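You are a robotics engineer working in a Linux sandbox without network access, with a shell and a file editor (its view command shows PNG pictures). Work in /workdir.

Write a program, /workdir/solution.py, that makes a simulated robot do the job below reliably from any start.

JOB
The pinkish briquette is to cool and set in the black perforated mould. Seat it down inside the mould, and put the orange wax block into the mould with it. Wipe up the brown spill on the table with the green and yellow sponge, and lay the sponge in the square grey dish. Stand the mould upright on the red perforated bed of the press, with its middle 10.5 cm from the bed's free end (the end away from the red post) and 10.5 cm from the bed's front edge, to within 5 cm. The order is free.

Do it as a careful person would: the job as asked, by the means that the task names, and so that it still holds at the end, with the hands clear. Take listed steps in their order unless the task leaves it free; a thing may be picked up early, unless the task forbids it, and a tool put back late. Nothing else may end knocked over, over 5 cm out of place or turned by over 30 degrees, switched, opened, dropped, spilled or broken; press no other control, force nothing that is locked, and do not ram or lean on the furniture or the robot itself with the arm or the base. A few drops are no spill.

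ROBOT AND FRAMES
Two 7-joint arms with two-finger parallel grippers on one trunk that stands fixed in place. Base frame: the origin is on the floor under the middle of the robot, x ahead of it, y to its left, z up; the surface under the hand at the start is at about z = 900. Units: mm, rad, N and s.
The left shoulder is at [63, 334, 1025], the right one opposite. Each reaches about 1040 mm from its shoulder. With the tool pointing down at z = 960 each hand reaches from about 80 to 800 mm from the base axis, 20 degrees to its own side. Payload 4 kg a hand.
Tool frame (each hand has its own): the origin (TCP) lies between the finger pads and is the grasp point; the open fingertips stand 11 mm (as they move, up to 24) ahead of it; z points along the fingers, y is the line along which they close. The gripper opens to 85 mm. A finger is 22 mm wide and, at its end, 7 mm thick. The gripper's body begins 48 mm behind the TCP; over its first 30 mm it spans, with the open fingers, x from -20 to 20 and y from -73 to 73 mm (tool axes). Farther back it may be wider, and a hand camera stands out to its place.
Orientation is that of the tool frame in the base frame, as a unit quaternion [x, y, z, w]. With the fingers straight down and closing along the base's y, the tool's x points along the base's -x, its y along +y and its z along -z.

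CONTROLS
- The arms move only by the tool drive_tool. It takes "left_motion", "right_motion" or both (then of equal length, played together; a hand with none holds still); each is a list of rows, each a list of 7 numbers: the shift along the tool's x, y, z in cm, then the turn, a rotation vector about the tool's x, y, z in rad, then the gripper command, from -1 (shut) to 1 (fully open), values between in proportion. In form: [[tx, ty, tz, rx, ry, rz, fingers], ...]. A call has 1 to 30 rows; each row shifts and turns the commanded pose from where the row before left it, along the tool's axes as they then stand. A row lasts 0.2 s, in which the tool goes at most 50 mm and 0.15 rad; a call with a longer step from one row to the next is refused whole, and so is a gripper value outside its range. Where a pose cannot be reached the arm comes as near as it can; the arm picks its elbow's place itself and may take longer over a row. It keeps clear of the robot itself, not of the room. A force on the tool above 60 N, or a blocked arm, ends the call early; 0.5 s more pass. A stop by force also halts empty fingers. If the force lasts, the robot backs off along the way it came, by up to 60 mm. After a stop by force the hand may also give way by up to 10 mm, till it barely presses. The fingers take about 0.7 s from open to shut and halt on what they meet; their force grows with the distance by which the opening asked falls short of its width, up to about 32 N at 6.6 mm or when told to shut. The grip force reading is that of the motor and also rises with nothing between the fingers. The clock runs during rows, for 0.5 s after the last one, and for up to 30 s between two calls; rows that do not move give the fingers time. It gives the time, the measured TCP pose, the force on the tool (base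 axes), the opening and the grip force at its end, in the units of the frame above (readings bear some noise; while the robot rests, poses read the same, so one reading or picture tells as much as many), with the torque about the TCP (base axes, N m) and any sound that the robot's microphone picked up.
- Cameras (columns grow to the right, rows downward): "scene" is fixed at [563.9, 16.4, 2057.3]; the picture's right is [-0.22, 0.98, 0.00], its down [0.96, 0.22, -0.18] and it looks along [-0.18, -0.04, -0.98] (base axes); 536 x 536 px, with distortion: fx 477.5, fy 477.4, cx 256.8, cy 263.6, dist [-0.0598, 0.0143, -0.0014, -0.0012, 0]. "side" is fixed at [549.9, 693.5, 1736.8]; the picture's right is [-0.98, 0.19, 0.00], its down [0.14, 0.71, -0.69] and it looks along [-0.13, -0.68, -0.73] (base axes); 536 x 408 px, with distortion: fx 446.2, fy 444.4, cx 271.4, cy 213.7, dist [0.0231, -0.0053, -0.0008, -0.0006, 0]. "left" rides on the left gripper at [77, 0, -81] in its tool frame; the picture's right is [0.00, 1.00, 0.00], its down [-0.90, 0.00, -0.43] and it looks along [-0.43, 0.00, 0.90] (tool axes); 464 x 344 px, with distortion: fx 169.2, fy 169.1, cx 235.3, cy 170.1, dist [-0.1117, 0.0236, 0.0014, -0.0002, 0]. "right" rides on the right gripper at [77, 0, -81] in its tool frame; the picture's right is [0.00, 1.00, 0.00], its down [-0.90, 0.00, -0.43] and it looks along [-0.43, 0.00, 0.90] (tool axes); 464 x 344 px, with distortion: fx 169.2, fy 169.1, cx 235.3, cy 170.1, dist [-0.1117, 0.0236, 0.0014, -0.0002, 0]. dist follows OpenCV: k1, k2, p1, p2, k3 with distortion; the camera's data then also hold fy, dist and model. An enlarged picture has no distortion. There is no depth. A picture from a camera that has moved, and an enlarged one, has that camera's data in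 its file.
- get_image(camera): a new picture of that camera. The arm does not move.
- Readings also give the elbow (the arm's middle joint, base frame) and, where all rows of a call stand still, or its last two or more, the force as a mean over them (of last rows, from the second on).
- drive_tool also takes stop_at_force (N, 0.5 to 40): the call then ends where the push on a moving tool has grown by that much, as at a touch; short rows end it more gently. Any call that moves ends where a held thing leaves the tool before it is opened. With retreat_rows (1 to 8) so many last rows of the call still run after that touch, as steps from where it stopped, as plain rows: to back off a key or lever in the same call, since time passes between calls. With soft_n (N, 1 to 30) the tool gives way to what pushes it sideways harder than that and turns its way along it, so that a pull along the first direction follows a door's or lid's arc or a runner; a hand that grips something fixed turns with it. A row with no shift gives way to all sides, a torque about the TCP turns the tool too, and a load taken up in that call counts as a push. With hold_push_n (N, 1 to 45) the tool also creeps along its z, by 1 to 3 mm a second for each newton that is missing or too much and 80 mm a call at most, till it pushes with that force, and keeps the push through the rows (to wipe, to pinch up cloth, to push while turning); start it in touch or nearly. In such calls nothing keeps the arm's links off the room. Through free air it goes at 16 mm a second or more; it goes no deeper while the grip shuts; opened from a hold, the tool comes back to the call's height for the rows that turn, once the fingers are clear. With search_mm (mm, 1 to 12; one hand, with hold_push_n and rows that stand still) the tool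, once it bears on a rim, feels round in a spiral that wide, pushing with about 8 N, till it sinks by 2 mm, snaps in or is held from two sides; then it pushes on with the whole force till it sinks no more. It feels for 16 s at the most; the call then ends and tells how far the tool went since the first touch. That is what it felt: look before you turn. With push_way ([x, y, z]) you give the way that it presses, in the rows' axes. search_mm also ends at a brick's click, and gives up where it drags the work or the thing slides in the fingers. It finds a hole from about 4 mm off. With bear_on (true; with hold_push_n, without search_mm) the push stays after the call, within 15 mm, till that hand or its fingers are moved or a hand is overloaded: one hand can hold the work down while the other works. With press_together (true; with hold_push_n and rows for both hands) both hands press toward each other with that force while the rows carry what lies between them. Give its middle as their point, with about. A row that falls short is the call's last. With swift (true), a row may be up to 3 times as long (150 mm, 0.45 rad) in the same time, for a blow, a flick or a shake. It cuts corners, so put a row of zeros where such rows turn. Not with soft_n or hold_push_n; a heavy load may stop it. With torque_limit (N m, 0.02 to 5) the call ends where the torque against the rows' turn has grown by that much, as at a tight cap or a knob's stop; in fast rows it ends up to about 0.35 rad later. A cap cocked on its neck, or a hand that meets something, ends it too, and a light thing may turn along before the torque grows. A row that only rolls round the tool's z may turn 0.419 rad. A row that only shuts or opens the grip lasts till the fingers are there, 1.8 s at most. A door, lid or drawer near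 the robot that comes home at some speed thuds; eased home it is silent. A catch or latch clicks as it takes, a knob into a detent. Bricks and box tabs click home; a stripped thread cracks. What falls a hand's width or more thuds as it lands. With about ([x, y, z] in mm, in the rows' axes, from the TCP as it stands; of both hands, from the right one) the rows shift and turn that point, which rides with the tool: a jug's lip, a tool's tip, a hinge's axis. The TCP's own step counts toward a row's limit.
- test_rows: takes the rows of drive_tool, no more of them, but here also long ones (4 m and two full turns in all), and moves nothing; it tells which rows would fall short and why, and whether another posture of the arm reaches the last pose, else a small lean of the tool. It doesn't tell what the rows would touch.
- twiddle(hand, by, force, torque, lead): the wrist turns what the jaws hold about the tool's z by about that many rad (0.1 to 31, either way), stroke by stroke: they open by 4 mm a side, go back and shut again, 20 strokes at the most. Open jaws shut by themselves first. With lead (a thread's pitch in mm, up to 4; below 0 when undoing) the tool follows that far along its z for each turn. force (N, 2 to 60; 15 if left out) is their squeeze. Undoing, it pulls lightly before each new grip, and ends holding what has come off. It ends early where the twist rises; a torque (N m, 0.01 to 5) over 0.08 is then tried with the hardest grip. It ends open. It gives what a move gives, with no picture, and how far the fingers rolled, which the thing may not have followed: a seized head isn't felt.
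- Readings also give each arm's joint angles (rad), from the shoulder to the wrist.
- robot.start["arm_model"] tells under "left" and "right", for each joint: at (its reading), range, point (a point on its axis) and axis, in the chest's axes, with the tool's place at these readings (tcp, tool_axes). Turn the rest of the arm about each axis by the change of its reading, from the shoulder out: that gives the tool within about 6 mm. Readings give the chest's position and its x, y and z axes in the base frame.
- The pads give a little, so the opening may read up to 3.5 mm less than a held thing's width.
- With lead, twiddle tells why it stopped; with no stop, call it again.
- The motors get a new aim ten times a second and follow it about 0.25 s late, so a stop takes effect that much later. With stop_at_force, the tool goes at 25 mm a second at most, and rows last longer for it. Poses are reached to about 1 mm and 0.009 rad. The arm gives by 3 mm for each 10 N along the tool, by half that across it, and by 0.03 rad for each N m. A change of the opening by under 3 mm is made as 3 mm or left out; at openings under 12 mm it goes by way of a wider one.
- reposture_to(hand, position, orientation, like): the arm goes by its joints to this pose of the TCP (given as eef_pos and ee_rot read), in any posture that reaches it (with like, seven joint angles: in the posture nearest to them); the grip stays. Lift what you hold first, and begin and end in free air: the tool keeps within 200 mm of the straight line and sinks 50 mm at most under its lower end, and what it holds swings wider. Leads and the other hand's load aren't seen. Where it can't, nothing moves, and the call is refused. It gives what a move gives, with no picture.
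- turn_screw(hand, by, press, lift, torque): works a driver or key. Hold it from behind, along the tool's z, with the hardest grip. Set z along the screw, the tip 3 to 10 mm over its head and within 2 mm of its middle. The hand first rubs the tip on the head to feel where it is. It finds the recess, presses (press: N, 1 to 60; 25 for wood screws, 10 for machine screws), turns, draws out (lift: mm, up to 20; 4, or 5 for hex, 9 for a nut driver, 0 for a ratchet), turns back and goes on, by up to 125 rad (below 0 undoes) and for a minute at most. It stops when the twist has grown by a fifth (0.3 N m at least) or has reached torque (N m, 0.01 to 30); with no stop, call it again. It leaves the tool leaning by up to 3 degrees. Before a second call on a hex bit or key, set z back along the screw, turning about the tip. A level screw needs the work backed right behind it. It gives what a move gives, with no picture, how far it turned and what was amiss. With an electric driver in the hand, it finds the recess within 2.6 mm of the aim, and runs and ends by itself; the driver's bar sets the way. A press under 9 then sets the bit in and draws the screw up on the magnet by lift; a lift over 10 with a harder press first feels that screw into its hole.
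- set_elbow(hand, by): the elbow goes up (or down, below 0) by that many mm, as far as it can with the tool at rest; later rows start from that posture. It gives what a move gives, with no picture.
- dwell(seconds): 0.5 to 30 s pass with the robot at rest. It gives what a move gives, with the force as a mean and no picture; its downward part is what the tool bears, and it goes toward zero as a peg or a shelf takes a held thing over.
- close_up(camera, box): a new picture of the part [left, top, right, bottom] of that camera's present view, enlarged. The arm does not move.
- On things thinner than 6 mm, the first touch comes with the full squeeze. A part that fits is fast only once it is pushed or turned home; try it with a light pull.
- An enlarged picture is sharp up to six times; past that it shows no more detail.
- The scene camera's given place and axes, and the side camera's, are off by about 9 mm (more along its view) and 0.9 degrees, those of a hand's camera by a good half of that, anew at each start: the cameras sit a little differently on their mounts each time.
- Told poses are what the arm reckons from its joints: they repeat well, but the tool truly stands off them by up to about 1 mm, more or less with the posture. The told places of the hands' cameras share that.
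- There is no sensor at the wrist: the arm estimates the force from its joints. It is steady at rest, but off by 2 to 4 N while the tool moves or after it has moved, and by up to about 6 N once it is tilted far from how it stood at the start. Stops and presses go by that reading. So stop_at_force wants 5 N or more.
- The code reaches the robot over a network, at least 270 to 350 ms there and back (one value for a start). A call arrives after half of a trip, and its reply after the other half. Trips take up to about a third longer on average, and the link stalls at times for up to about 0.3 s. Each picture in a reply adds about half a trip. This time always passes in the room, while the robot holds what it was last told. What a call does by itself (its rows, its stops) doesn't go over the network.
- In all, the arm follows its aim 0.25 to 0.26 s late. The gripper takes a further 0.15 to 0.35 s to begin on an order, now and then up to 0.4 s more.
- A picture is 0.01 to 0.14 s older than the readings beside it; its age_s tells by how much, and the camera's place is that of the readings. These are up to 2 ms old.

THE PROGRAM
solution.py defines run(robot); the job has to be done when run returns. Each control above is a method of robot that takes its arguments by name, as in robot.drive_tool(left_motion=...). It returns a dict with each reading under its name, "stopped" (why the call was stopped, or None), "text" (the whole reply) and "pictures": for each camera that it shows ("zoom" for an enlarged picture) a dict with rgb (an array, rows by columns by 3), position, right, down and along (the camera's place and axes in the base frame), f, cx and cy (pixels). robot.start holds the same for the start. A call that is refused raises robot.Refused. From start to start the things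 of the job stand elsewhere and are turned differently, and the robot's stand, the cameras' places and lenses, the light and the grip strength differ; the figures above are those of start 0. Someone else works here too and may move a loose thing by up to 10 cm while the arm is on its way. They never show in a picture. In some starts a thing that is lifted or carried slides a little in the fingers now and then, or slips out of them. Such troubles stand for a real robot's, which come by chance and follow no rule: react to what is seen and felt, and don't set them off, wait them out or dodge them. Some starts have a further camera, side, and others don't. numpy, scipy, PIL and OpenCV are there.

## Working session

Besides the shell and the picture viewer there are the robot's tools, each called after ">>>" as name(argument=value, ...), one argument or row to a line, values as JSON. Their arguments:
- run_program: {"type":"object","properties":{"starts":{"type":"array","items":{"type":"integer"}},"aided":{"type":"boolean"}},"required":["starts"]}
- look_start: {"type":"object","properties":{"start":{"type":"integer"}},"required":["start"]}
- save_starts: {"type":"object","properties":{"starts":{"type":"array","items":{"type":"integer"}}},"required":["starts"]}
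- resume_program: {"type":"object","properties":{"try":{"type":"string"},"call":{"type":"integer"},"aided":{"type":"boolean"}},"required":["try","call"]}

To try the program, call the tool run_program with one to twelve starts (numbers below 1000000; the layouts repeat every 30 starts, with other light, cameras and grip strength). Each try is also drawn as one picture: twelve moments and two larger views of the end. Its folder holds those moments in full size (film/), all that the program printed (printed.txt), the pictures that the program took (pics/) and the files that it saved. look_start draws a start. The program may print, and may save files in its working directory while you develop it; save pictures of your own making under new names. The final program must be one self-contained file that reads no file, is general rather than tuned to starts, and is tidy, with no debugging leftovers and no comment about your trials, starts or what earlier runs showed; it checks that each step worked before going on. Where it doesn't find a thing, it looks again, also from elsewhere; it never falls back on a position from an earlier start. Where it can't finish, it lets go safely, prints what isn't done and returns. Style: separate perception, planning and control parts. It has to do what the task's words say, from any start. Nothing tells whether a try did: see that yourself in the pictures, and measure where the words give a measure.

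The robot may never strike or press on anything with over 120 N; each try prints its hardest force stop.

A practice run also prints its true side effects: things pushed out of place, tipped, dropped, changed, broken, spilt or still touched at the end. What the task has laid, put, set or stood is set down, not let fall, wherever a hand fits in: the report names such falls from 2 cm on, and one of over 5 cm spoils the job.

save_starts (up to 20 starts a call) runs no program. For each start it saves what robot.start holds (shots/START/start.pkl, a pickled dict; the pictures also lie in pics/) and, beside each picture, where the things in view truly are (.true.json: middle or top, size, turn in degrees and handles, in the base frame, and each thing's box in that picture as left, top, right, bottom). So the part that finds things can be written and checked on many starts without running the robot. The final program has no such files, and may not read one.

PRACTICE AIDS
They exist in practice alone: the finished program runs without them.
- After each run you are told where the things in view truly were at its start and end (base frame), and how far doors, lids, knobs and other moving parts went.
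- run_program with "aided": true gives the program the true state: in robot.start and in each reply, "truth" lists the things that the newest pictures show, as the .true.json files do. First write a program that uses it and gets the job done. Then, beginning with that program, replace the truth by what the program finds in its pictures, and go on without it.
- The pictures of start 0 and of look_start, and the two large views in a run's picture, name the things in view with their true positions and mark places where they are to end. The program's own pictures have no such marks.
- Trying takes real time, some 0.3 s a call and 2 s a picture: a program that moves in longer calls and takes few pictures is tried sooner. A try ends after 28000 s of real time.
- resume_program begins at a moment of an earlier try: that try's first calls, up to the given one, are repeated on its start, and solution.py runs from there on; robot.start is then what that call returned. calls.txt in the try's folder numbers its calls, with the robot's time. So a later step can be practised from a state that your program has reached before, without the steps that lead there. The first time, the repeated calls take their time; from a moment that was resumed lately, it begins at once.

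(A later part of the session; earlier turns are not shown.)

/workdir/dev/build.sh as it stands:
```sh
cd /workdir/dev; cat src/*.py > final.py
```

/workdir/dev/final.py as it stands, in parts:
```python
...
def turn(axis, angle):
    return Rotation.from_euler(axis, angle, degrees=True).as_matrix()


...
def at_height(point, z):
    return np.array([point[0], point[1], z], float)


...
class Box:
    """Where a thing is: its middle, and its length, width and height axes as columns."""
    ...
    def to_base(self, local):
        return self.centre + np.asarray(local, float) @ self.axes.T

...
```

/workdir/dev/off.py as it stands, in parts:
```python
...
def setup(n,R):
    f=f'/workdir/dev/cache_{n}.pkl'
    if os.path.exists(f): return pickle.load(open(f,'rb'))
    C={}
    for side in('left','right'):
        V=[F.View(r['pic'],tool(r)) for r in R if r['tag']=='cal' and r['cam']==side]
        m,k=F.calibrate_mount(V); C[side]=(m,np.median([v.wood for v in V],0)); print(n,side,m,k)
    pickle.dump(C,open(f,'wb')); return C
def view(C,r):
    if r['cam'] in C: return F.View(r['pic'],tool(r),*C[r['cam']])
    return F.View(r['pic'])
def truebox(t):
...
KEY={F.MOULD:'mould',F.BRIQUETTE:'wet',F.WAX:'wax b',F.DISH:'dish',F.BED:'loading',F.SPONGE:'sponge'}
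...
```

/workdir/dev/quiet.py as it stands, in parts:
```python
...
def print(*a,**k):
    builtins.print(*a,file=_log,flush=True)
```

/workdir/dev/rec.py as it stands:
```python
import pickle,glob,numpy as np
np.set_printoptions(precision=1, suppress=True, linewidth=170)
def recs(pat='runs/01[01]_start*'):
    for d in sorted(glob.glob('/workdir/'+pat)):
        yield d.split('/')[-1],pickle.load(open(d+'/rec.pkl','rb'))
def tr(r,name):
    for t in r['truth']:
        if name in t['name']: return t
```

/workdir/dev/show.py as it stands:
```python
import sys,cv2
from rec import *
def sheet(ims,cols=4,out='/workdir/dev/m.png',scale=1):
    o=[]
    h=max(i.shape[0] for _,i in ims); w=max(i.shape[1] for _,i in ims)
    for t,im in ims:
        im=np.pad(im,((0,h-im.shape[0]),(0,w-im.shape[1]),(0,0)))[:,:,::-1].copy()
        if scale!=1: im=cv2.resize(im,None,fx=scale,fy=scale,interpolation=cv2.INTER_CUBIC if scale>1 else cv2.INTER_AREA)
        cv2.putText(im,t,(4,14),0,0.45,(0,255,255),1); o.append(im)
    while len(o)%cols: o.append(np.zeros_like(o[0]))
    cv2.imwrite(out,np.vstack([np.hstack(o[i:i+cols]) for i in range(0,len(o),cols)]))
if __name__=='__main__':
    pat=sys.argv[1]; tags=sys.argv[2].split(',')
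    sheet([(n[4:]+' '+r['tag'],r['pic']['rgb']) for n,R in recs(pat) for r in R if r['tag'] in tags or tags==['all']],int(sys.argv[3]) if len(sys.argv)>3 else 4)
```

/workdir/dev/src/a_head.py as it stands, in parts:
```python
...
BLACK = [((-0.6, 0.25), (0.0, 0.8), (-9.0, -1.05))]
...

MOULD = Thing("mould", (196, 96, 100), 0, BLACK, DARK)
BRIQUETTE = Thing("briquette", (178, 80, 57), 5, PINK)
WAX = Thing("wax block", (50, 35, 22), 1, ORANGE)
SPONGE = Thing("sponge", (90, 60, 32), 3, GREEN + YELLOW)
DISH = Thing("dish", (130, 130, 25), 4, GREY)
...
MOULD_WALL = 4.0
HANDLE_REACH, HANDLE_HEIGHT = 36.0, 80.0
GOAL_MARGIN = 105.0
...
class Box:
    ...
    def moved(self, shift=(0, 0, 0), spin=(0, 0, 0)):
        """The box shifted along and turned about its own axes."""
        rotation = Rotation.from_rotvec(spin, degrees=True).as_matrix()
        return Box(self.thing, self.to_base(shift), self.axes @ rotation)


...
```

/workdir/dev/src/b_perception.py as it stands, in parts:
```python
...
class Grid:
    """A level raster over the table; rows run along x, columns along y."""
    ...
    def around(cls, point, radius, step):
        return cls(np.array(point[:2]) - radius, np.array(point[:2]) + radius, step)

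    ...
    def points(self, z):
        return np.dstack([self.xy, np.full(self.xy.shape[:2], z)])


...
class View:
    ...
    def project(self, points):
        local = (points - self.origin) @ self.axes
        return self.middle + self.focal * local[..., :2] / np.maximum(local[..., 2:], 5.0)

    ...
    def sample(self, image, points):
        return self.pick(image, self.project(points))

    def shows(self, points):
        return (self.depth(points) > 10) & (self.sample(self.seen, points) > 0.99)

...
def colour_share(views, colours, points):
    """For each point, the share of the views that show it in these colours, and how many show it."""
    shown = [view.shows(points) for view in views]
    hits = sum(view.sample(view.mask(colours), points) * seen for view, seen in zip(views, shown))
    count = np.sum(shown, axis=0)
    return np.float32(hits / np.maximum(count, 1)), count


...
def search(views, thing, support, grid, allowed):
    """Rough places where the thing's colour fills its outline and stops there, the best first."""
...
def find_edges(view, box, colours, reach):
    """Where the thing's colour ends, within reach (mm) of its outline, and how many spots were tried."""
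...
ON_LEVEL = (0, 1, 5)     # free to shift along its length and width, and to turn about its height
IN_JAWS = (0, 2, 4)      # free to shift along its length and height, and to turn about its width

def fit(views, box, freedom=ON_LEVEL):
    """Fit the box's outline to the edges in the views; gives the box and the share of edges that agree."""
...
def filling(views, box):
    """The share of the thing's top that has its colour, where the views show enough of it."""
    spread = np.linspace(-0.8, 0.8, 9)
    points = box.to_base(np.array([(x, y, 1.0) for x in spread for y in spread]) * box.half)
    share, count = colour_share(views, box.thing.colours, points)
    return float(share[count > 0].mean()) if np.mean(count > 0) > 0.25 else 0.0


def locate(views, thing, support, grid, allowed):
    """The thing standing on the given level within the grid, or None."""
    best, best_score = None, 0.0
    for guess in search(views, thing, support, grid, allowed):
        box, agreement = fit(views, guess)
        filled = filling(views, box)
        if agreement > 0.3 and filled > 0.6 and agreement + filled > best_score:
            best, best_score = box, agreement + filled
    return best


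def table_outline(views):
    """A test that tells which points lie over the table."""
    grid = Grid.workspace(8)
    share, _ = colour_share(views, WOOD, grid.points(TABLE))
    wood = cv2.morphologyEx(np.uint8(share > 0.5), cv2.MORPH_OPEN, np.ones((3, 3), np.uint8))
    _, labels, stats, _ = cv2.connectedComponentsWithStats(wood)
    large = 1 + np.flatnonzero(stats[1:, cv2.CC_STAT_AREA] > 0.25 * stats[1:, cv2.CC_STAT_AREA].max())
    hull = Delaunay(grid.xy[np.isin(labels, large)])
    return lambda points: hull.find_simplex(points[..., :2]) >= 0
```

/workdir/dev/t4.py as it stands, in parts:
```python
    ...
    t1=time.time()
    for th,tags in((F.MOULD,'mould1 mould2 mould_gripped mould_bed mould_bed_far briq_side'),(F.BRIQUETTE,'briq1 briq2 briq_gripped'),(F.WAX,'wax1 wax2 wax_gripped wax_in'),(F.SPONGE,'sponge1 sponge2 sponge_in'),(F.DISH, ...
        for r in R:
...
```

View /workdir/dev/m.png

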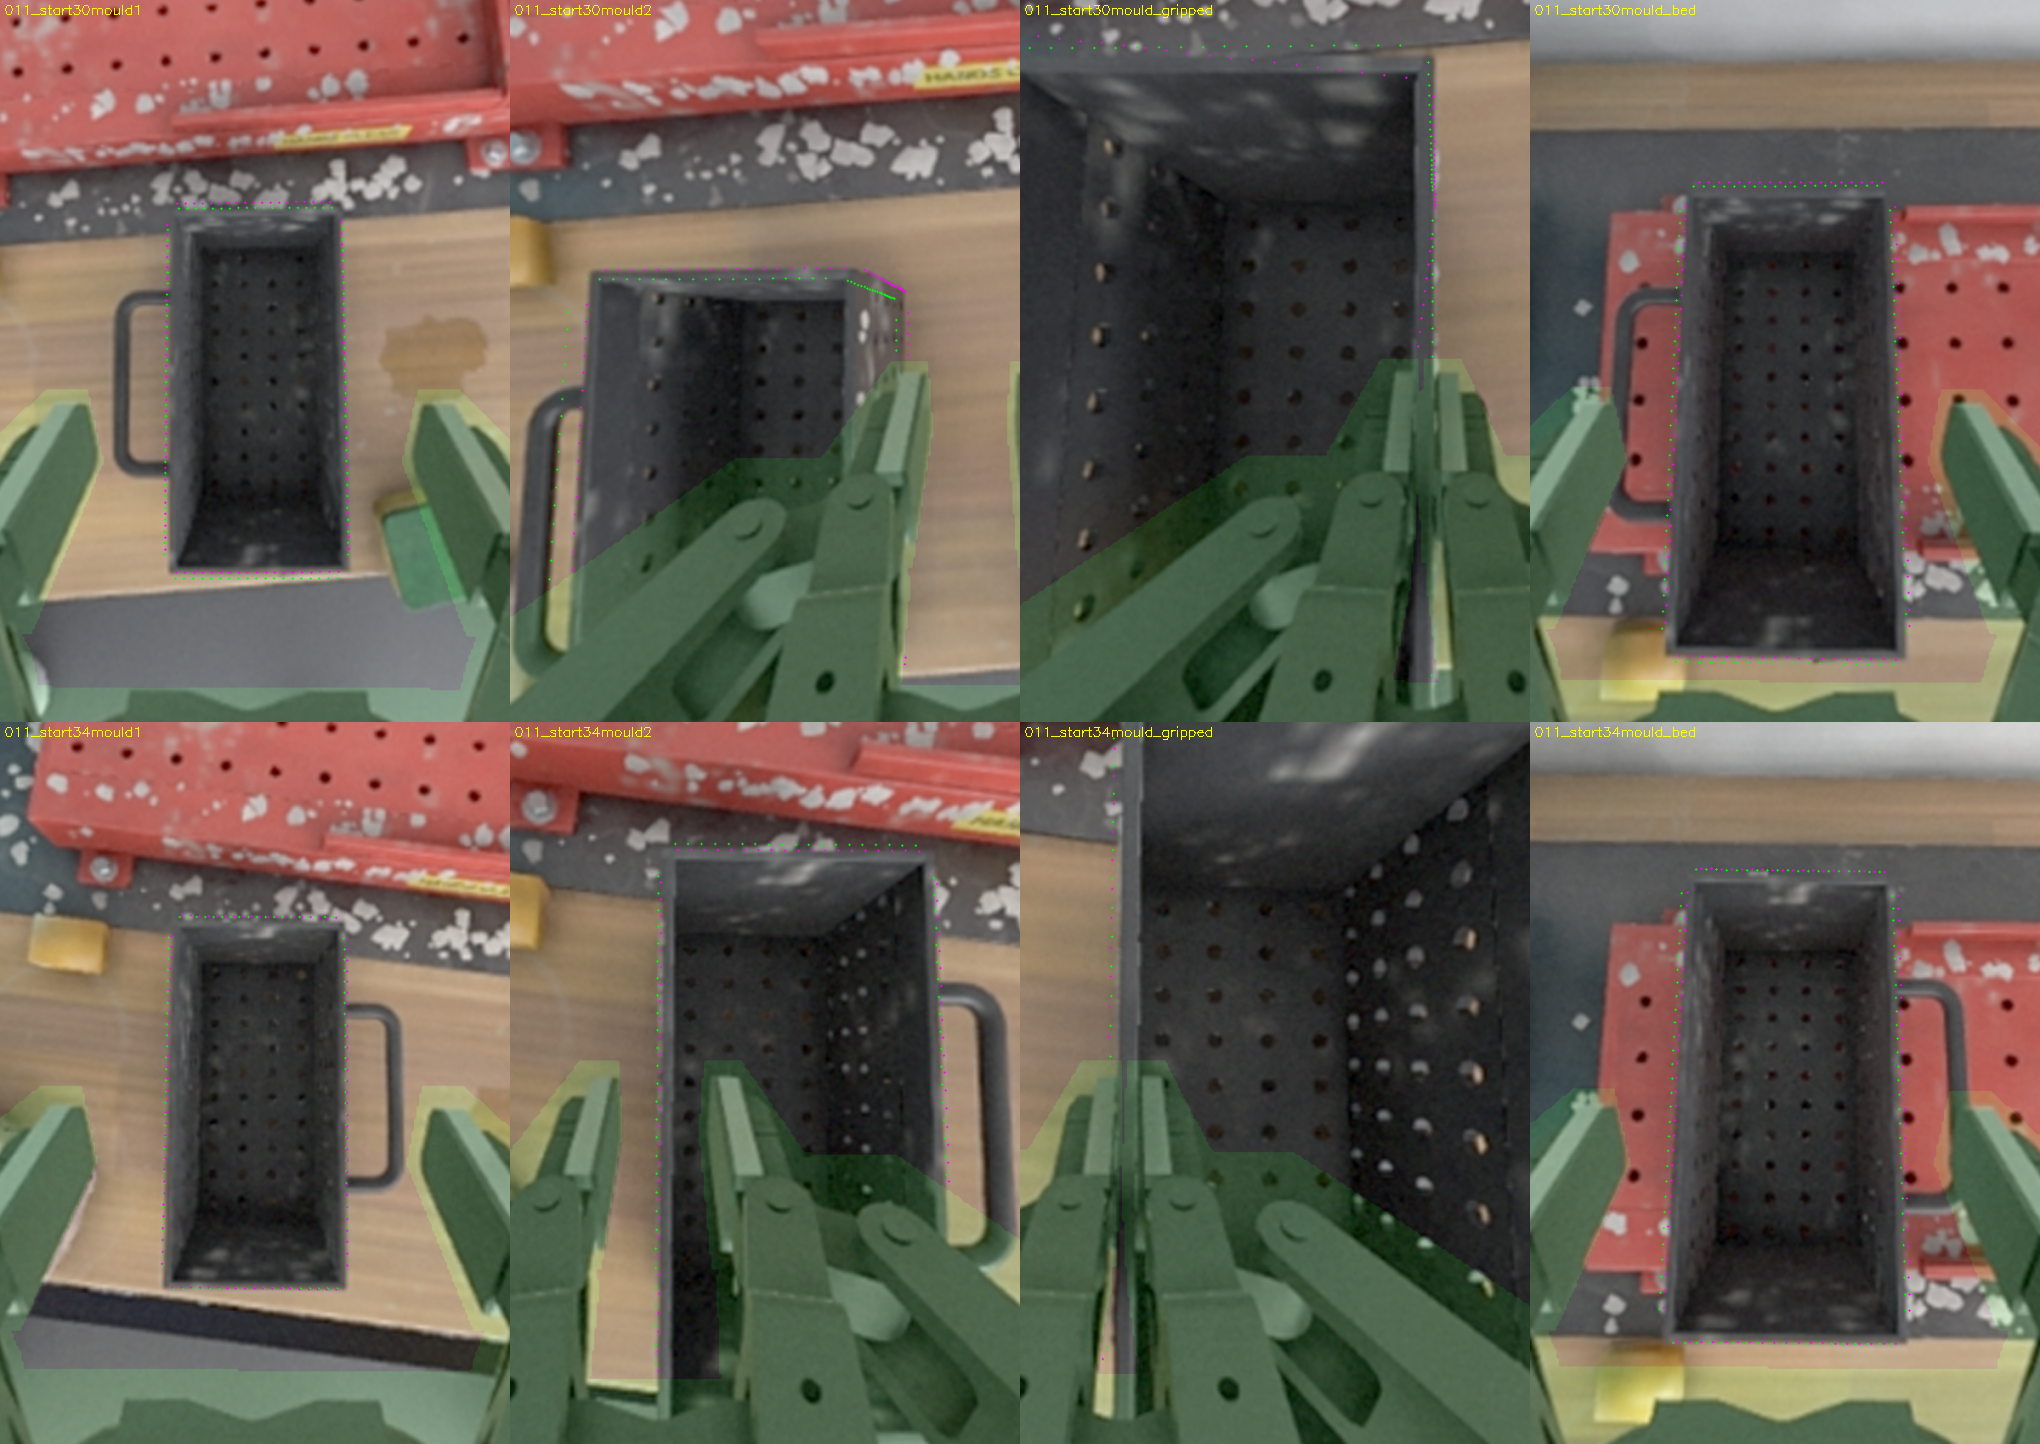

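```bash
cd /workdir/dev; cat > t7.py <<'E'
from off import *
import sys,dataclasses
from scipy.optimize import least_squares
def freefit(views,box,bottom):
    th=box.thing
    size=np.array(th.size,float)
    for reach in (6,3,3,3):
        col=th.edge_colours or th.colours
        edges=[F.find_edges(v,box,col,reach) for v in views]
        def mis(x):
            s=size+x[3:]
            b=F.Box(th,F.at_height(box.to_base([x[0],x[1],0]),bottom+s[2]/2),box.axes@F.turn('z',x[2]))
            out=[0.05*x]
            for v,(pl,px,nr,_) in zip(views,edges):
                loc=pl+np.sign(pl)*(np.abs(pl)>0.9*(size/2-th.rounding))*x[3:]/2
                out.append(np.sum((v.project(b.to_base(loc))-px)*nr,1))
            return np.concatenate(out)
        r=least_squares(mis,np.zeros(6),loss='cauchy',f_scale=.7); x=r.x
        size=size+x[3:]; th=dataclasses.replace(th,size=tuple(size))
        box=F.Box(th,F.at_height(box.to_base([x[0],x[1],0]),bottom+size[2]/2),box.axes@F.turn('z',x[2]))
    return box,np.median(np.abs(r.fun[6:]))
for th,tags,rs in((F.MOULD,'mould1 mould2 mould_gripped',(0,)),(F.BRIQUETTE,'briq1 briq2 briq_gripped',(3,5,8)),(F.WAX,'wax1 wax2 wax_gripped',(1,3)),(F.SPONGE,'sponge1 sponge2',(1,3)),(F.DISH,'dish1 dish0',(2,4))):
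  for rd in rs:
    S=[]
    for n,R in recs():
        C=setup(n,R)
        rr=[r for r in R if r['tag'] in tags.split() and r['cam'] in C and tr(r,KEY[th])]
        if not rr: continue
        t=truebox(tr(rr[0],KEY[th]))
        rr=[r for r in rr+[r for r in R if r['tag']=='cal'] if tr(r,KEY[th]) and np.linalg.norm(truebox(tr(r,KEY[th])).centre-t.centre)<1.5]
        b,res=freefit([view(C,r) for r in rr],F.Box(dataclasses.replace(th,rounding=rd),t.centre,t.axes),900)
        S.append(np.r_[b.thing.size,(b.centre-t.centre)[:2],res*10])
    print(th.name,rd,'median',np.median(S,0),'sd',np.std(S,0))
E
python3 t7.py
```

```text
mould 0 median [194.7  94.8  98.8   0.3   0.1   4.4] sd [0.3 0.8 0.8 1.1 0.7 0.8]
briquette 3 median [176.3  79.7  54.5  -0.1   1.    5.2] sd [1.  0.6 1.4 0.8 1.4 0.7]
briquette 5 median [176.9  80.2  55.5  -0.1   0.9   4.9] sd [1.2 0.6 1.6 0.8 1.4 0.7]
briquette 8 median [178.   80.8  57.1  -0.    0.9   5.1] sd [1.2 0.7 1.6 0.8 1.4 0.5]
wax block 1 median [49.2 34.6 21.8  0.5 -0.2  3.5] sd [0.6 0.8 2.  1.1 0.5 0.9]
wax block 3 median [49.9 35.3 21.7  0.6 -0.2  3.5] sd [0.6 0.9 2.3 1.  0.5 0.7]
sponge 1 median [90.6 62.9 33.1  0.1 -0.9  4. ] sd [0.9 0.7 1.6 0.7 0.9 0.8]
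sponge 3 median [91.3 63.4 33.8  0.2 -0.8  3.6] sd [0.7 0.7 1.6 0.7 0.9 0.8]
dish 2 median [129.3 128.6  24.7   2.8  -0.7   6.1] sd [3.8 2.5 1.5 1.5 1.7 0.8]
dish 4 median [129.  129.3  26.    2.4  -0.9   5.9] sd [3.7 2.3 1.4 1.4 1.6 0.6]
```

```bash
cd /workdir/dev; python3 - <<'E'
import re
s=open('src/a_head.py').read()
s=s.replace('(196, 96, 100), 0, BLACK','(195, 95, 100), 1.5, BLACK').replace('(178, 80, 57), 5,','(178, 80, 57), 8,').replace('(50, 35, 22), 1,','(50, 35, 22), 3,').replace('(90, 60, 32), 3,','(91, 63, 33), 3,')
open('src/a_head.py','w').write(s)
E
sh build.sh; python3 t4.py
```

```text
BAD ('mould', 'scene') 010_start2 [-31.8   0.6   0.   -0.4]
BAD ('briquette', 'scene') 010_start2 [-17.8 -31.9   0.5  -0.9]
BAD ('wax block', 'scene') 010_start2 [34.2 17.5  0.  -0.6]
BAD ('dish', 'scene') 010_start2 [35.9 33.7  0.5 -0.4]
MISS ('press bed', 'scene') 010_start2
BAD ('sponge', 'scene') 010_start2 [37.8 23.6  0.5 -0.1]
BAD ('mould', 'mould_bed') 010_start2 [-9.4  0.   0.  -0.2]
BAD ('mould', 'briq_side') 010_start2 [74.3 25.6  0.  -0.4]
MISS ('wax block', 'wax_gripped') 010_start2
BAD ('dish', 'dish0') 010_start2 [12.9  4.6  0.5 -0.7]
010_start2 5.3 2.9
BAD ('mould', 'scene') 010_start3 [-22.    3.3   0.    4.5]
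MISS ('wax block', 'survey') 010_start3
BAD ('press bed', 'survey') 010_start3 [-0.1  6.   0.  -0.2]
BAD ('press bed', 'scene') 010_start3 [-6.2 75.   0.  -8. ]
BAD ('mould', 'mould1') 010_start3 [-10.4   0.4   0.    0.2]
BAD ('mould', 'mould2') 010_start3 [-19.1  -0.4   0.    0.3]
BAD ('mould', 'mould_gripped') 010_start3 [ 5.3 -0.8  0.   0. ]
BAD ('mould', 'briq_side') 010_start3 [69.1 24.8  0.  -0.8]
BAD ('wax block', 'wax_gripped') 010_start3 [-3.2  9.8  0.   9.6]
BAD ('dish', 'dish0') 010_start3 [-8.3  0.4  0.5 -0.6]
010_start3 5.3 3.0
BAD ('press bed', 'survey') 011_start30 [ 1.   5.2  0.  -0. ]
BAD ('mould', 'mould2') 011_start30 [ 4.3 -6.3  0.   0.7]
BAD ('mould', 'mould_gripped') 011_start30 [ 0.6 11.2  0.  -8. ]
BAD ('mould', 'mould_bed_far') 011_start30 [27.6  0.2  0.   0.2]
BAD ('mould', 'briq_side') 011_start30 [58.6 24.4  0.  -1.1]
MISS ('wax block', 'wax_gripped') 011_start30
011_start30 5.5 3.1
BAD ('briquette', 'scene') 011_start31 [-32.2   5.    0.5  -1.7]
BAD ('dish', 'scene') 011_start31 [30.3  4.2  0.5 -1.9]
MISS ('press bed', 'scene') 011_start31
BAD ('mould', 'mould2') 011_start31 [-8.7 -2.4  0.   0.3]
MISS ('mould', 'mould_bed') 011_start31
MISS ('mould', 'briq_side') 011_start31
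MISS ('wax block', 'wax_gripped') 011_start31
011_start31 5.3 2.8
BAD ('mould', 'scene') 011_start34 [-4.  -2.1  0.   4.9]
BAD ('press bed', 'survey') 011_start34 [-0.7  5.6  0.  -0.2]
MISS ('press bed', 'scene') 011_start34
BAD ('mould', 'mould_gripped') 011_start34 [-48.3  51.1   0.   89.3]
BAD ('mould', 'mould_bed_far') 011_start34 [-74.6  22.1   0.   -0.4]
BAD ('mould', 'briq_side') 011_start34 [-0.6 -6.   0.   5.1]
MISS ('wax block', 'wax_gripped') 011_start34
MISS ('dish', 'dish0') 011_start34
011_start34 5.2 2.8
BAD ('press bed', 'survey') 011_start35 [1.3 6.  0.  0.1]
BAD ('press bed', 'scene') 011_start35 [22.  55.5  0.  -7.7]
BAD ('mould', 'mould_bed_far') 011_start35 [-26.7   0.4   0.   -1.3]
MISS ('mould', 'briq_side') 011_start35
BAD ('wax block', 'wax_gripped') 011_start35 [ -7.1 -15.4   0.   89.1]
BAD ('dish', 'dish0') 011_start35 [ 2.  -7.5  0.5  0.4]
011_start35 5.3 2.7
BAD ('dish', 'scene') 011_start36 [-7.3 30.7  0.5 -0.1]
MISS ('press bed', 'scene') 011_start36
BAD ('sponge', 'scene') 011_start36 [-7.5 33.3  0.5  1.8]
MISS ('mould', 'mould_bed') 011_start36
MISS ('mould', 'briq_side') 011_start36
BAD ('wax block', 'wax_gripped') 011_start36 [ 2.  -7.   0.   0.8]
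MISS ('dish', 'dish0') 011_start36
011_start36 5.0 2.7
BAD ('dish', 'scene') 011_start37 [22.  37.6  0.5  0. ]
MISS ('press bed', 'scene') 011_start37
BAD ('sponge', 'scene') 011_start37 [17.8 36.1  0.5  0.2]
BAD ('mould', 'mould_gripped') 011_start37 [-11.    0.5   0.    0.2]
BAD ('mould', 'mould_bed_far') 011_start37 [-77.1  18.8   0.    0. ]
BAD ('mould', 'briq_side') 011_start37 [-2.6 -7.7  0.   5.4]
BAD ('wax block', 'wax_gripped') 011_start37 [-0.  -5.8  0.  -2. ]
011_start37 5.0 2.7
MISS ('press bed', 'scene') 011_start38
BAD ('mould', 'briq_side') 011_start38 [-2.  -6.9  0.   3.7]
BAD ('wax block', 'wax_gripped') 011_start38 [ 0.2 -8.   0.  -0.7]
011_start38 4.9 2.6
MISS ('wax block', 'survey') 011_start40
BAD ('press bed', 'scene') 011_start40 [ 7.  73.1  0.  -6. ]
BAD ('mould', 'mould2') 011_start40 [ 6.3 -0.3  0.   0. ]
BAD ('mould', 'mould_bed') 011_start40 [13.6 -1.   0.   0.2]
BAD ('mould', 'mould_bed_far') 011_start40 [-79.9  19.2   0.    1. ]
BAD ('mould', 'briq_side') 011_start40 [-67.9 -26.4   0.   -1.5]
BAD ('wax block', 'wax_gripped') 011_start40 [ 0.2 -6.5  0.  -4.4]
BAD ('dish', 'dish0') 011_start40 [-2.7 11.3  0.5 -1.3]
011_start40 5.1 2.8
MISS ('wax block', 'survey') 011_start41
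MISS ('press bed', 'scene') 011_start41
MISS ('mould', 'mould_gripped') 011_start41
BAD ('mould', 'briq_side') 011_start41 [-43.4 -23.4   0.   -0.2]
MISS ('wax block', 'wax_gripped') 011_start41
011_start41 4.9 2.6
MISS ('press bed', 'scene') 011_start43
BAD ('mould', 'mould2') 011_start43 [-36.8  -2.5   0.   -0.2]
BAD ('mould', 'mould_gripped') 011_start43 [17.4 -2.2  0.  -1. ]
BAD ('mould', 'mould_bed_far') 011_start43 [ 6.7 -1.7  0.  -0.4]
MISS ('mould', 'briq_side') 011_start43
MISS ('wax block', 'wax_gripped') 011_start43
011_start43 4.9 2.7
('mould', 'survey')              12 mean [ 0.39 -0.12 -0.09] max [2.64 1.92 0.69] min agree/fill [0.54 0.93]
('mould', 'scene')               12 mean [-9.02  4.66  0.72] max [31.8  25.46  4.94] min agree/fill [0.33 0.89]
('briquette', 'survey')          12 mean [ 0.81  0.3  -0.17] max [2.06 1.97 1.19] min agree/fill [0.79 1.  ]
('briquette', 'scene')           12 mean [-3.34  0.96  0.12] max [32.21 31.94  1.72] min agree/fill [0.88 1.  ]
('wax block', 'survey')          9 mean [-0.13  0.54 -0.17] max [1.08 4.24 2.39] min agree/fill [0.52 0.64]
('wax block', 'scene')           12 mean [ 0.63 -1.37  0.34] max [34.16 21.97  2.42] min agree/fill [0.79 0.83]
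('dish', 'survey')               12 mean [-0.11  0.09 -0.14] max [3.79 3.41 0.86] min agree/fill [0.65 0.98]
('dish', 'scene')                12 mean [ 9.41 11.24 -0.15] max [35.91 37.6   2.29] min agree/fill [0.67 0.98]
('press bed', 'survey')          12 mean [ 1.03  4.39 -0.1 ] max [2.54 6.03 0.31] min agree/fill [0.53 0.84]
('sponge', 'survey')             12 mean [0.02 0.31 0.45] max [2.18 2.38 1.  ] min agree/fill [0.74 0.97]
('sponge', 'scene')              12 mean [5.36 3.45 0.36] max [37.78 36.08  1.86] min agree/fill [0.92 0.99]
('mould', 'mould1')              12 mean [-0.35 -0.6   0.04] max [10.44  2.02  0.42] min agree/fill [0.58 0.9 ]
('mould', 'mould2')              12 mean [-4.21 -1.18  0.08] max [36.82  6.31  0.66] min agree/fill [0.62 0.93]
('mould', 'mould_gripped')       11 mean [-2.49  4.24  7.53] max [48.26 51.06 89.33] min agree/fill [0.39 0.61]
('mould', 'mould_bed')           10 mean [ 0.84 -0.14 -0.04] max [13.6   1.21  0.29] min agree/fill [0.61 0.92]
('mould', 'mould_bed_far')       12 mean [-17.97   4.84  -0.02] max [79.85 22.1   1.32] min agree/fill [0.33 0.79]
('mould', 'briq_side')           8 mean [10.67  0.54  1.26] max [74.31 26.45  5.35] min agree/fill [0.14 0.64]
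('briquette', 'briq1')           12 mean [1.52 0.32 0.18] max [2.99 2.59 0.69] min agree/fill [0.73 1.  ]
('briquette', 'briq2')           12 mean [1.56 0.38 0.08] max [3.08 3.   0.52] min agree/fill [0.77 1.  ]
('briquette', 'briq_gripped')    12 mean [1.73 0.53 0.15] max [3.54 4.18 2.19] min agree/fill [0.55 0.98]
('wax block', 'wax1')            12 mean [ 0.76  0.7  -0.4 ] max [1.91 2.74 1.44] min agree/fill [0.74 0.83]
('wax block', 'wax2')            12 mean [1.   0.72 0.77] max [2.65 1.76 1.69] min agree/fill [0.68 0.85]
('wax block', 'wax_in')          12 mean [0.4  0.45 0.06] max [2.96 1.05 0.98] min agree/fill [0.77 0.9 ]
('sponge', 'sponge1')            12 mean [0.45 0.26 0.08] max [1.72 1.59 0.83] min agree/fill [1. 1.]
('sponge', 'sponge2')            12 mean [0.84 0.47 0.17] max [1.7  1.31 0.81] min agree/fill [0.83 1.  ]
('sponge', 'sponge_in')          12 mean [-1.63  0.58 -0.11] max [3.41 1.96 1.29] min agree/fill [0.66 1.  ]
('dish', 'dish0')                10 mean [ 0.03  0.36 -0.26] max [12.95 11.27  1.3 ] min agree/fill [0.51 0.93]
('dish', 'dish1')                12 mean [-0.17 -0.44 -0.63] max [4.09 4.69 1.25] min agree/fill [0.43 0.93]
('press bed', 'scene')           4 mean [ 7.97 50.39 -5.09] max [21.96 75.01  8.04] min agree/fill [0.32 0.61]
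('wax block', 'wax_gripped')     6 mean [-1.33 -5.49 15.42] max [ 7.09 15.39 89.13] min agree/fill [0.23 0.63]
```

```bash
cd /workdir/dev; cat > t8.py <<'E'
from off import *
ims=[]
for z in (72,80,88):
  for n,R in recs('runs/011_start3[0145]'):
    C=setup(n,R)
    V=[]
    rr=[r for r in R if r['tag'] in('mould1','cal') and tr(r,'mould')]
    t=truebox(tr(rr[-1],'mould'))
    g=np.stack(np.meshgrid(np.arange(-110,110,.5),np.arange(-110,110,.5),[z-50],indexing='ij'),-1)[:,:,0]
    P=t.to_base(g); acc=0; cnt=0
    for r in rr:
        v=view(C,r); s=v.shows(P)[...,None]; acc=acc+v.sample(v.rgb,P)*s.astype(float); cnt=cnt+s
    im=(acc/np.maximum(cnt,1)).astype(np.uint8)
    im[::20,::20]=(0,255,0); im[220,::4]=(255,0,0); im[::4,220]=(255,0,0)
    ims.append((n+' %d'%z,im))
sheet(ims,4)
E
python3 t8.py
```

```text
(no output)
```

View /workdir/dev/m.png

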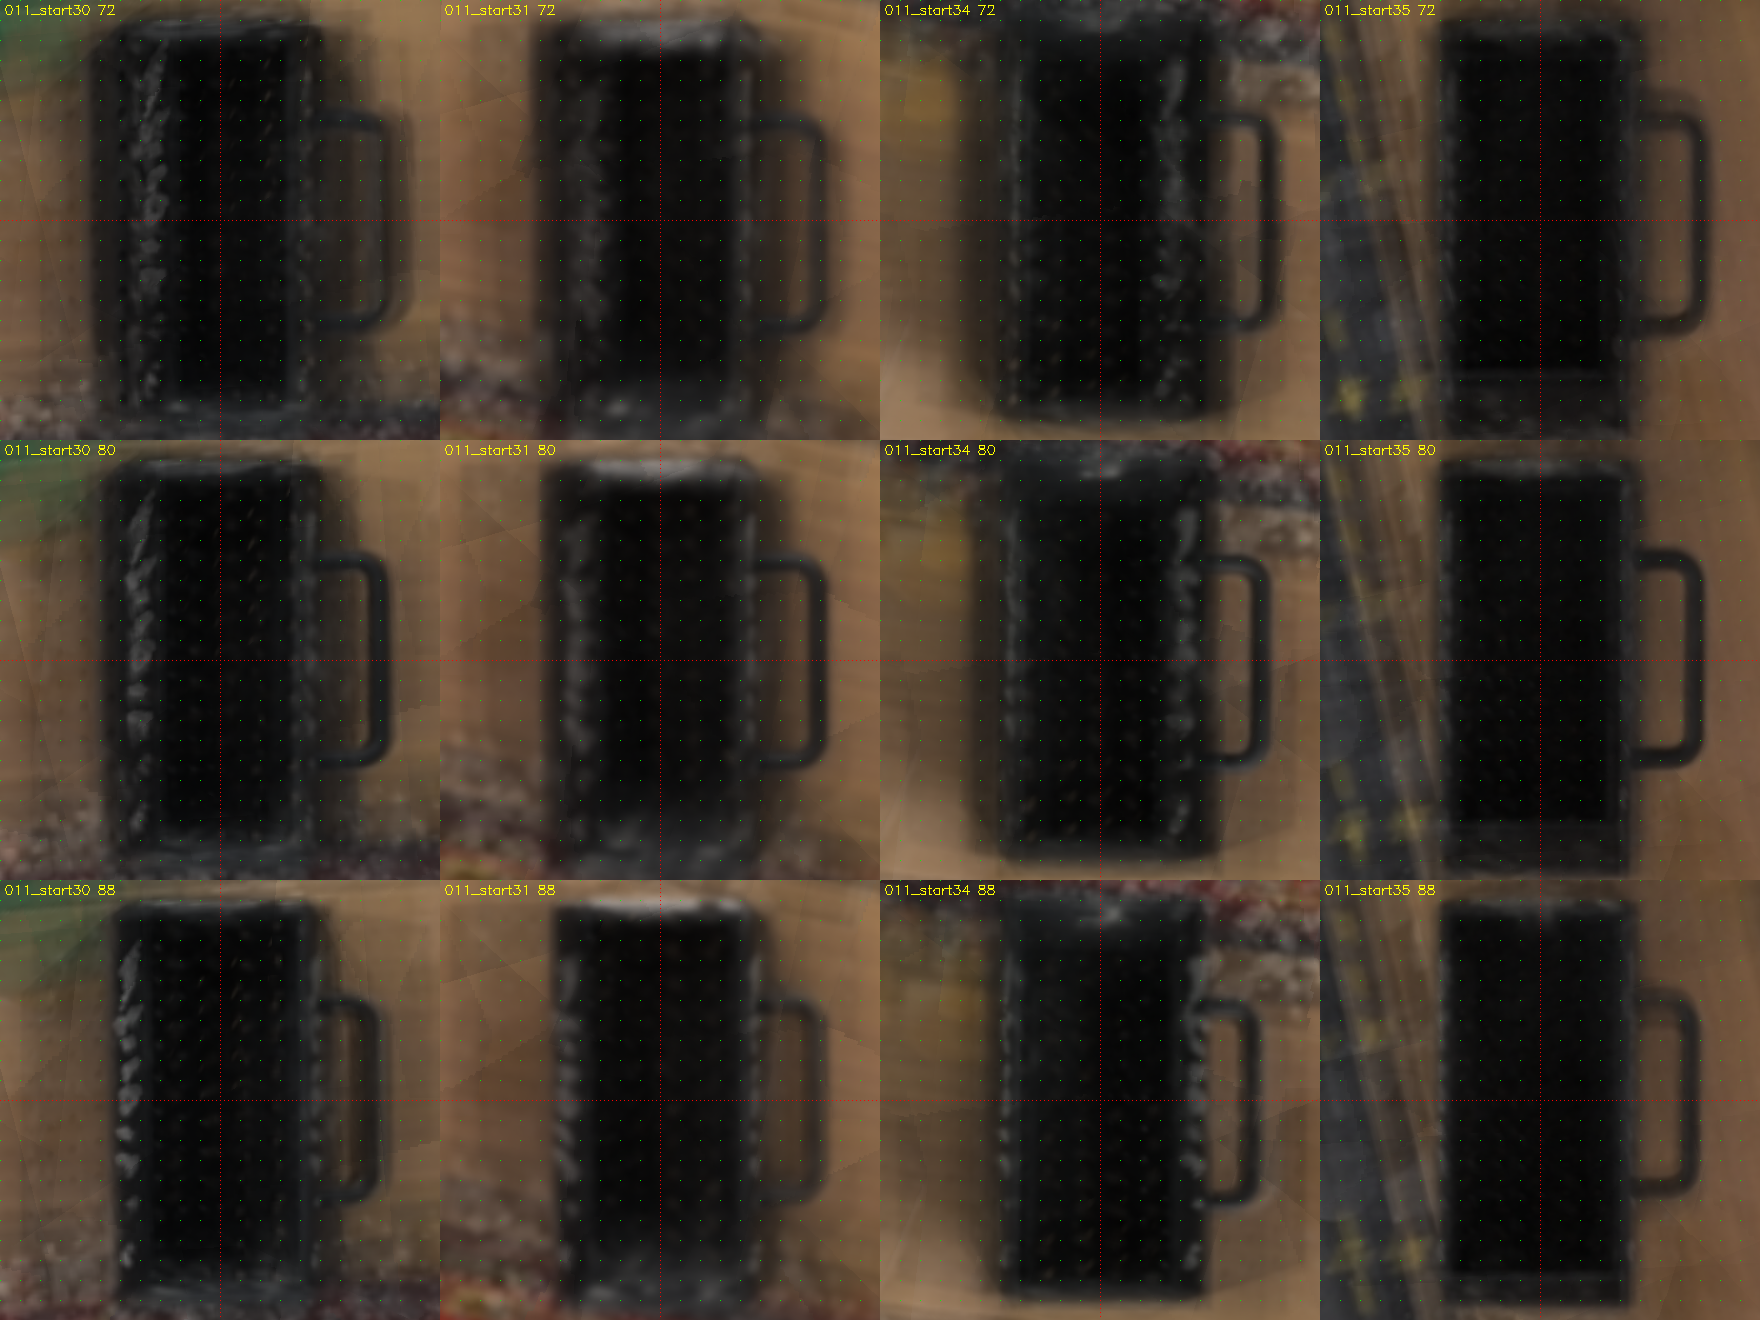

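```bash
cd /workdir/dev; python3 - <<'E'
s=open('src/a_head.py').read()
s=s.replace('HANDLE_REACH, HANDLE_HEIGHT = 36.0, 80.0','HANDLE_CORNER = np.array([50.0, 80.0, 30.0])    # from the mould\'s middle; its width axis points to the handle')
open('src/a_head.py','w').write(s)
s=open('src/b_perception.py').read()
old=s[s.index('def locate('):s.index('def table_outline')]
new='''def handle_contrast(views, mould, shifts):
    """How much darker than their surroundings the handle's arms and bar are, for shifts along the mould."""
    x, y, z = HANDLE_CORNER
    arms = [(end, out, z) for end in (-x, x) for out in np.linspace(y - 22, y - 10, 5)], (10, 0, 0)
    bar = [(along, y, z) for along in np.linspace(12 - x, x - 12, 10)], (0, 10, 0)
    contrasts = []
    for places, across in (arms, bar):
        local = np.array(places) + np.outer(shifts, (1, 0, 0))[:, None]
        lines = mould.to_base(local[:, :, None] + np.outer((-1, 0, 1), across))
        total, count = 0.0, 0
        for view in views:
            red = view.sample(view.tone[..., 0] + view.tone[..., 2], lines)
            shown = view.shows(lines).all(axis=-1)
            total = total + np.sum(shown * np.clip(red[..., ::2].min(axis=-1) - red[..., 1], -0.3, 1.5), axis=1)
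            count = count + shown.sum(axis=1)
        contrasts.append(total / np.maximum(count, 5))
    return contrasts


def align_by_handle(views, mould):
    """The mould turned so that its width axis points to the handle, and centred on it where that shows."""
    shifts = np.arange(-80.0, 81.0)
    turned = [mould, mould.moved(spin=(0, 0, 180))]
    contrasts = [handle_contrast(views, box, shifts) for box in turned]
    scores = [arms + bar for arms, bar in contrasts]
    side = int(np.argmax(np.max(scores, axis=1)))
    peak, arms = scores[side].argmax(), contrasts[side][0]
    if arms[peak] < 0.25:
        return turned[side], False
    weights = np.maximum(arms - arms[peak] / 2, 0) * (np.abs(shifts - shifts[peak]) < 7)
    return turned[side].moved((np.average(shifts, weights=weights), 0, 0)), True


def refine(views, guess):
    """The exact place of a thing near the guess, and how well the views bear it out (0 if they don't)."""
    box, agreement = fit(views, guess)
    if box.thing is MOULD:
        box, centred = align_by_handle(views, box)
        if centred:
            box, agreement = fit(views, box, SIDEWAYS)
            box, _ = align_by_handle(views, box)
    filled = filling(views, box)
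    return box, agreement + filled if agreement > 0.3 and filled > 0.45 else 0.0


def locate(views, thing, support, grid, allowed):
    """The thing standing on the given level within the grid, or None."""
    found = [refine(views, guess) for guess in search(views, thing, support, grid, allowed)]
    box, score = max(found, key=lambda item: item[1], default=(None, 0.0))
    return box if score > 1.0 else None


'''
s=s.replace(old,new)
s=s.replace("IN_JAWS = (0, 2, 4) ","SIDEWAYS = (1, 5)        # the same, but not along its length\nIN_JAWS = (0, 2, 4) ")
open('src/b_perception.py','w').write(s)
E
sh build.sh; sed -i "s/(F.WAX,'wax1 wax2 wax_gripped wax_in')/(F.WAX,'wax1 wax2 wax_in')/; s/    print(n,'%.1f.*//" t4.py; python3 t4.py | grep -v scene
```

```text
BAD ('mould', 'briq_side') 010_start2 [74.3 25.6  0.  -0.4]
BAD ('dish', 'dish0') 010_start2 [12.9  4.6  0.5 -0.7]
BAD ('press bed', 'survey') 010_start3 [-0.1  6.   0.  -0.2]
BAD ('mould', 'briq_side') 010_start3 [69.1 24.8  0.  -0.8]
BAD ('dish', 'dish0') 010_start3 [-8.3  0.4  0.5 -0.6]
BAD ('press bed', 'survey') 011_start30 [ 1.   5.2  0.  -0. ]
MISS ('mould', 'mould2') 011_start30
MISS ('mould', 'mould_gripped') 011_start30
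BAD ('mould', 'briq_side') 011_start30 [58.6 24.4  0.  -1.1]
MISS ('mould', 'mould_bed') 011_start31
MISS ('mould', 'briq_side') 011_start31
BAD ('press bed', 'survey') 011_start34 [-0.7  5.6  0.  -0.2]
BAD ('mould', 'mould_gripped') 011_start34 [-66.1   1.1   0.   -0.1]
BAD ('mould', 'mould_bed_far') 011_start34 [-74.9  22.1   0.   -0.2]
MISS ('mould', 'briq_side') 011_start34
MISS ('dish', 'dish0') 011_start34
BAD ('press bed', 'survey') 011_start35 [1.3 6.  0.  0.1]
MISS ('mould', 'briq_side') 011_start35
BAD ('dish', 'dish0') 011_start35 [ 2.  -7.5  0.5  0.4]
MISS ('mould', 'mould_bed') 011_start36
MISS ('mould', 'briq_side') 011_start36
MISS ('dish', 'dish0') 011_start36
BAD ('mould', 'mould_bed_far') 011_start37 [-78.  19.   0.  -0.]
MISS ('mould', 'briq_side') 011_start37
BAD ('mould', 'mould_bed_far') 011_start40 [-79.3  19.2   0.    1. ]
BAD ('mould', 'briq_side') 011_start40 [-67.9 -26.4   0.   -1.5]
BAD ('dish', 'dish0') 011_start40 [-2.7 11.3  0.5 -1.3]
MISS ('mould', 'mould_gripped') 011_start41
MISS ('mould', 'briq_side') 011_start41
BAD ('mould', 'mould_gripped') 011_start43 [17.4 -2.2  0.  -1. ]
BAD ('mould', 'mould_bed_far') 011_start43 [ 5.2 -1.7  0.  -0.4]
MISS ('mould', 'briq_side') 011_start43
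('mould', 'survey')              12 mean [ 0.18 -0.08 -0.14] max [3.62 1.93 0.88] min agree/fill [0.54 0.93]
('briquette', 'survey')          12 mean [ 0.81  0.3  -0.17] max [2.06 1.97 1.19] min agree/fill [0.79 1.  ]
('wax block', 'survey')          12 mean [-0.07  0.43 -0.25] max [1.08 4.24 2.39] min agree/fill [0.52 0.57]
('dish', 'survey')               12 mean [-0.11  0.09 -0.14] max [3.79 3.41 0.86] min agree/fill [0.65 0.98]
('press bed', 'survey')          12 mean [ 1.03  4.39 -0.1 ] max [2.54 6.03 0.31] min agree/fill [0.53 0.84]
('sponge', 'survey')             12 mean [0.02 0.31 0.45] max [2.18 2.38 1.  ] min agree/fill [0.74 0.97]
('mould', 'mould1')              12 mean [ 0.82 -0.6   0.02] max [3.96 2.01 0.4 ] min agree/fill [0.58 0.9 ]
('mould', 'mould2')              11 mean [ 1.14 -0.7   0.02] max [4.07 2.61 0.44] min agree/fill [0.66 0.96]
('mould', 'mould_gripped')       10 mean [-4.3  -1.45  0.14] max [66.14  2.93  1.68] min agree/fill [0.   0.67]
('mould', 'mould_bed')           10 mean [ 0.21 -0.15 -0.07] max [3.51 1.21 0.36] min agree/fill [0.61 0.93]
('mould', 'mould_bed_far')       12 mean [-18.71   4.82   0.04] max [79.32 22.09  0.98] min agree/fill [0.35 0.77]
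('mould', 'briq_side')           5 mean [26.79  9.51 -0.76] max [74.31 26.45  1.48] min agree/fill [0.35 0.64]
('briquette', 'briq1')           12 mean [1.52 0.32 0.18] max [2.99 2.59 0.69] min agree/fill [0.73 1.  ]
('briquette', 'briq2')           12 mean [1.56 0.38 0.08] max [3.08 3.   0.52] min agree/fill [0.77 1.  ]
('briquette', 'briq_gripped')    12 mean [1.73 0.53 0.15] max [3.54 4.18 2.19] min agree/fill [0.55 0.98]
('wax block', 'wax1')            12 mean [ 0.76  0.7  -0.4 ] max [1.91 2.74 1.44] min agree/fill [0.74 0.83]
('wax block', 'wax2')            12 mean [1.   0.72 0.77] max [2.65 1.76 1.69] min agree/fill [0.68 0.85]
('wax block', 'wax_in')          12 mean [0.4  0.45 0.06] max [2.96 1.05 0.98] min agree/fill [0.77 0.9 ]
('sponge', 'sponge1')            12 mean [0.45 0.26 0.08] max [1.72 1.59 0.83] min agree/fill [1. 1.]
('sponge', 'sponge2')            12 mean [0.84 0.47 0.17] max [1.7  1.31 0.81] min agree/fill [0.83 1.  ]
('sponge', 'sponge_in')          12 mean [-1.63  0.58 -0.11] max [3.41 1.96 1.29] min agree/fill [0.66 1.  ]
('dish', 'dish0')                10 mean [ 0.03  0.36 -0.26] max [12.95 11.27  1.3 ] min agree/fill [0.51 0.93]
('dish', 'dish1')                12 mean [-0.17 -0.44 -0.63] max [4.09 4.69 1.25] min agree/fill [0.43 0.93]
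```

```bash
cd /workdir/dev; cat > t9.py <<'E'
from off import *
ims=[]
for n,R in recs():
    C=setup(n,R)
    bed=[tr(r,'loading') for r in R if tr(r,'loading')][0]['top']
    g=F.Grid.around((bed[0]-285,bed[1]-270),150,2); P=g.points(900)
    for tag in('cal','spill0','spill1'):
        V=[view(C,r) for r in R if r['tag']==tag]
        share,cnt=F.colour_share(V,F.BROWN,P)
        im=np.nanmedian([np.where(v.shows(P)[...,None],v.sample(v.rgb,P),np.nan) for v in V],0)
        im=np.nan_to_num(im).astype(np.uint8)
        ims.append((n[4:]+tag,im)); ims.append(('',np.dstack([np.uint8(share*255)]*3)))
sheet(ims,12)
E
python3 t9.py 2>/dev/null
```

```text
(no output)
```

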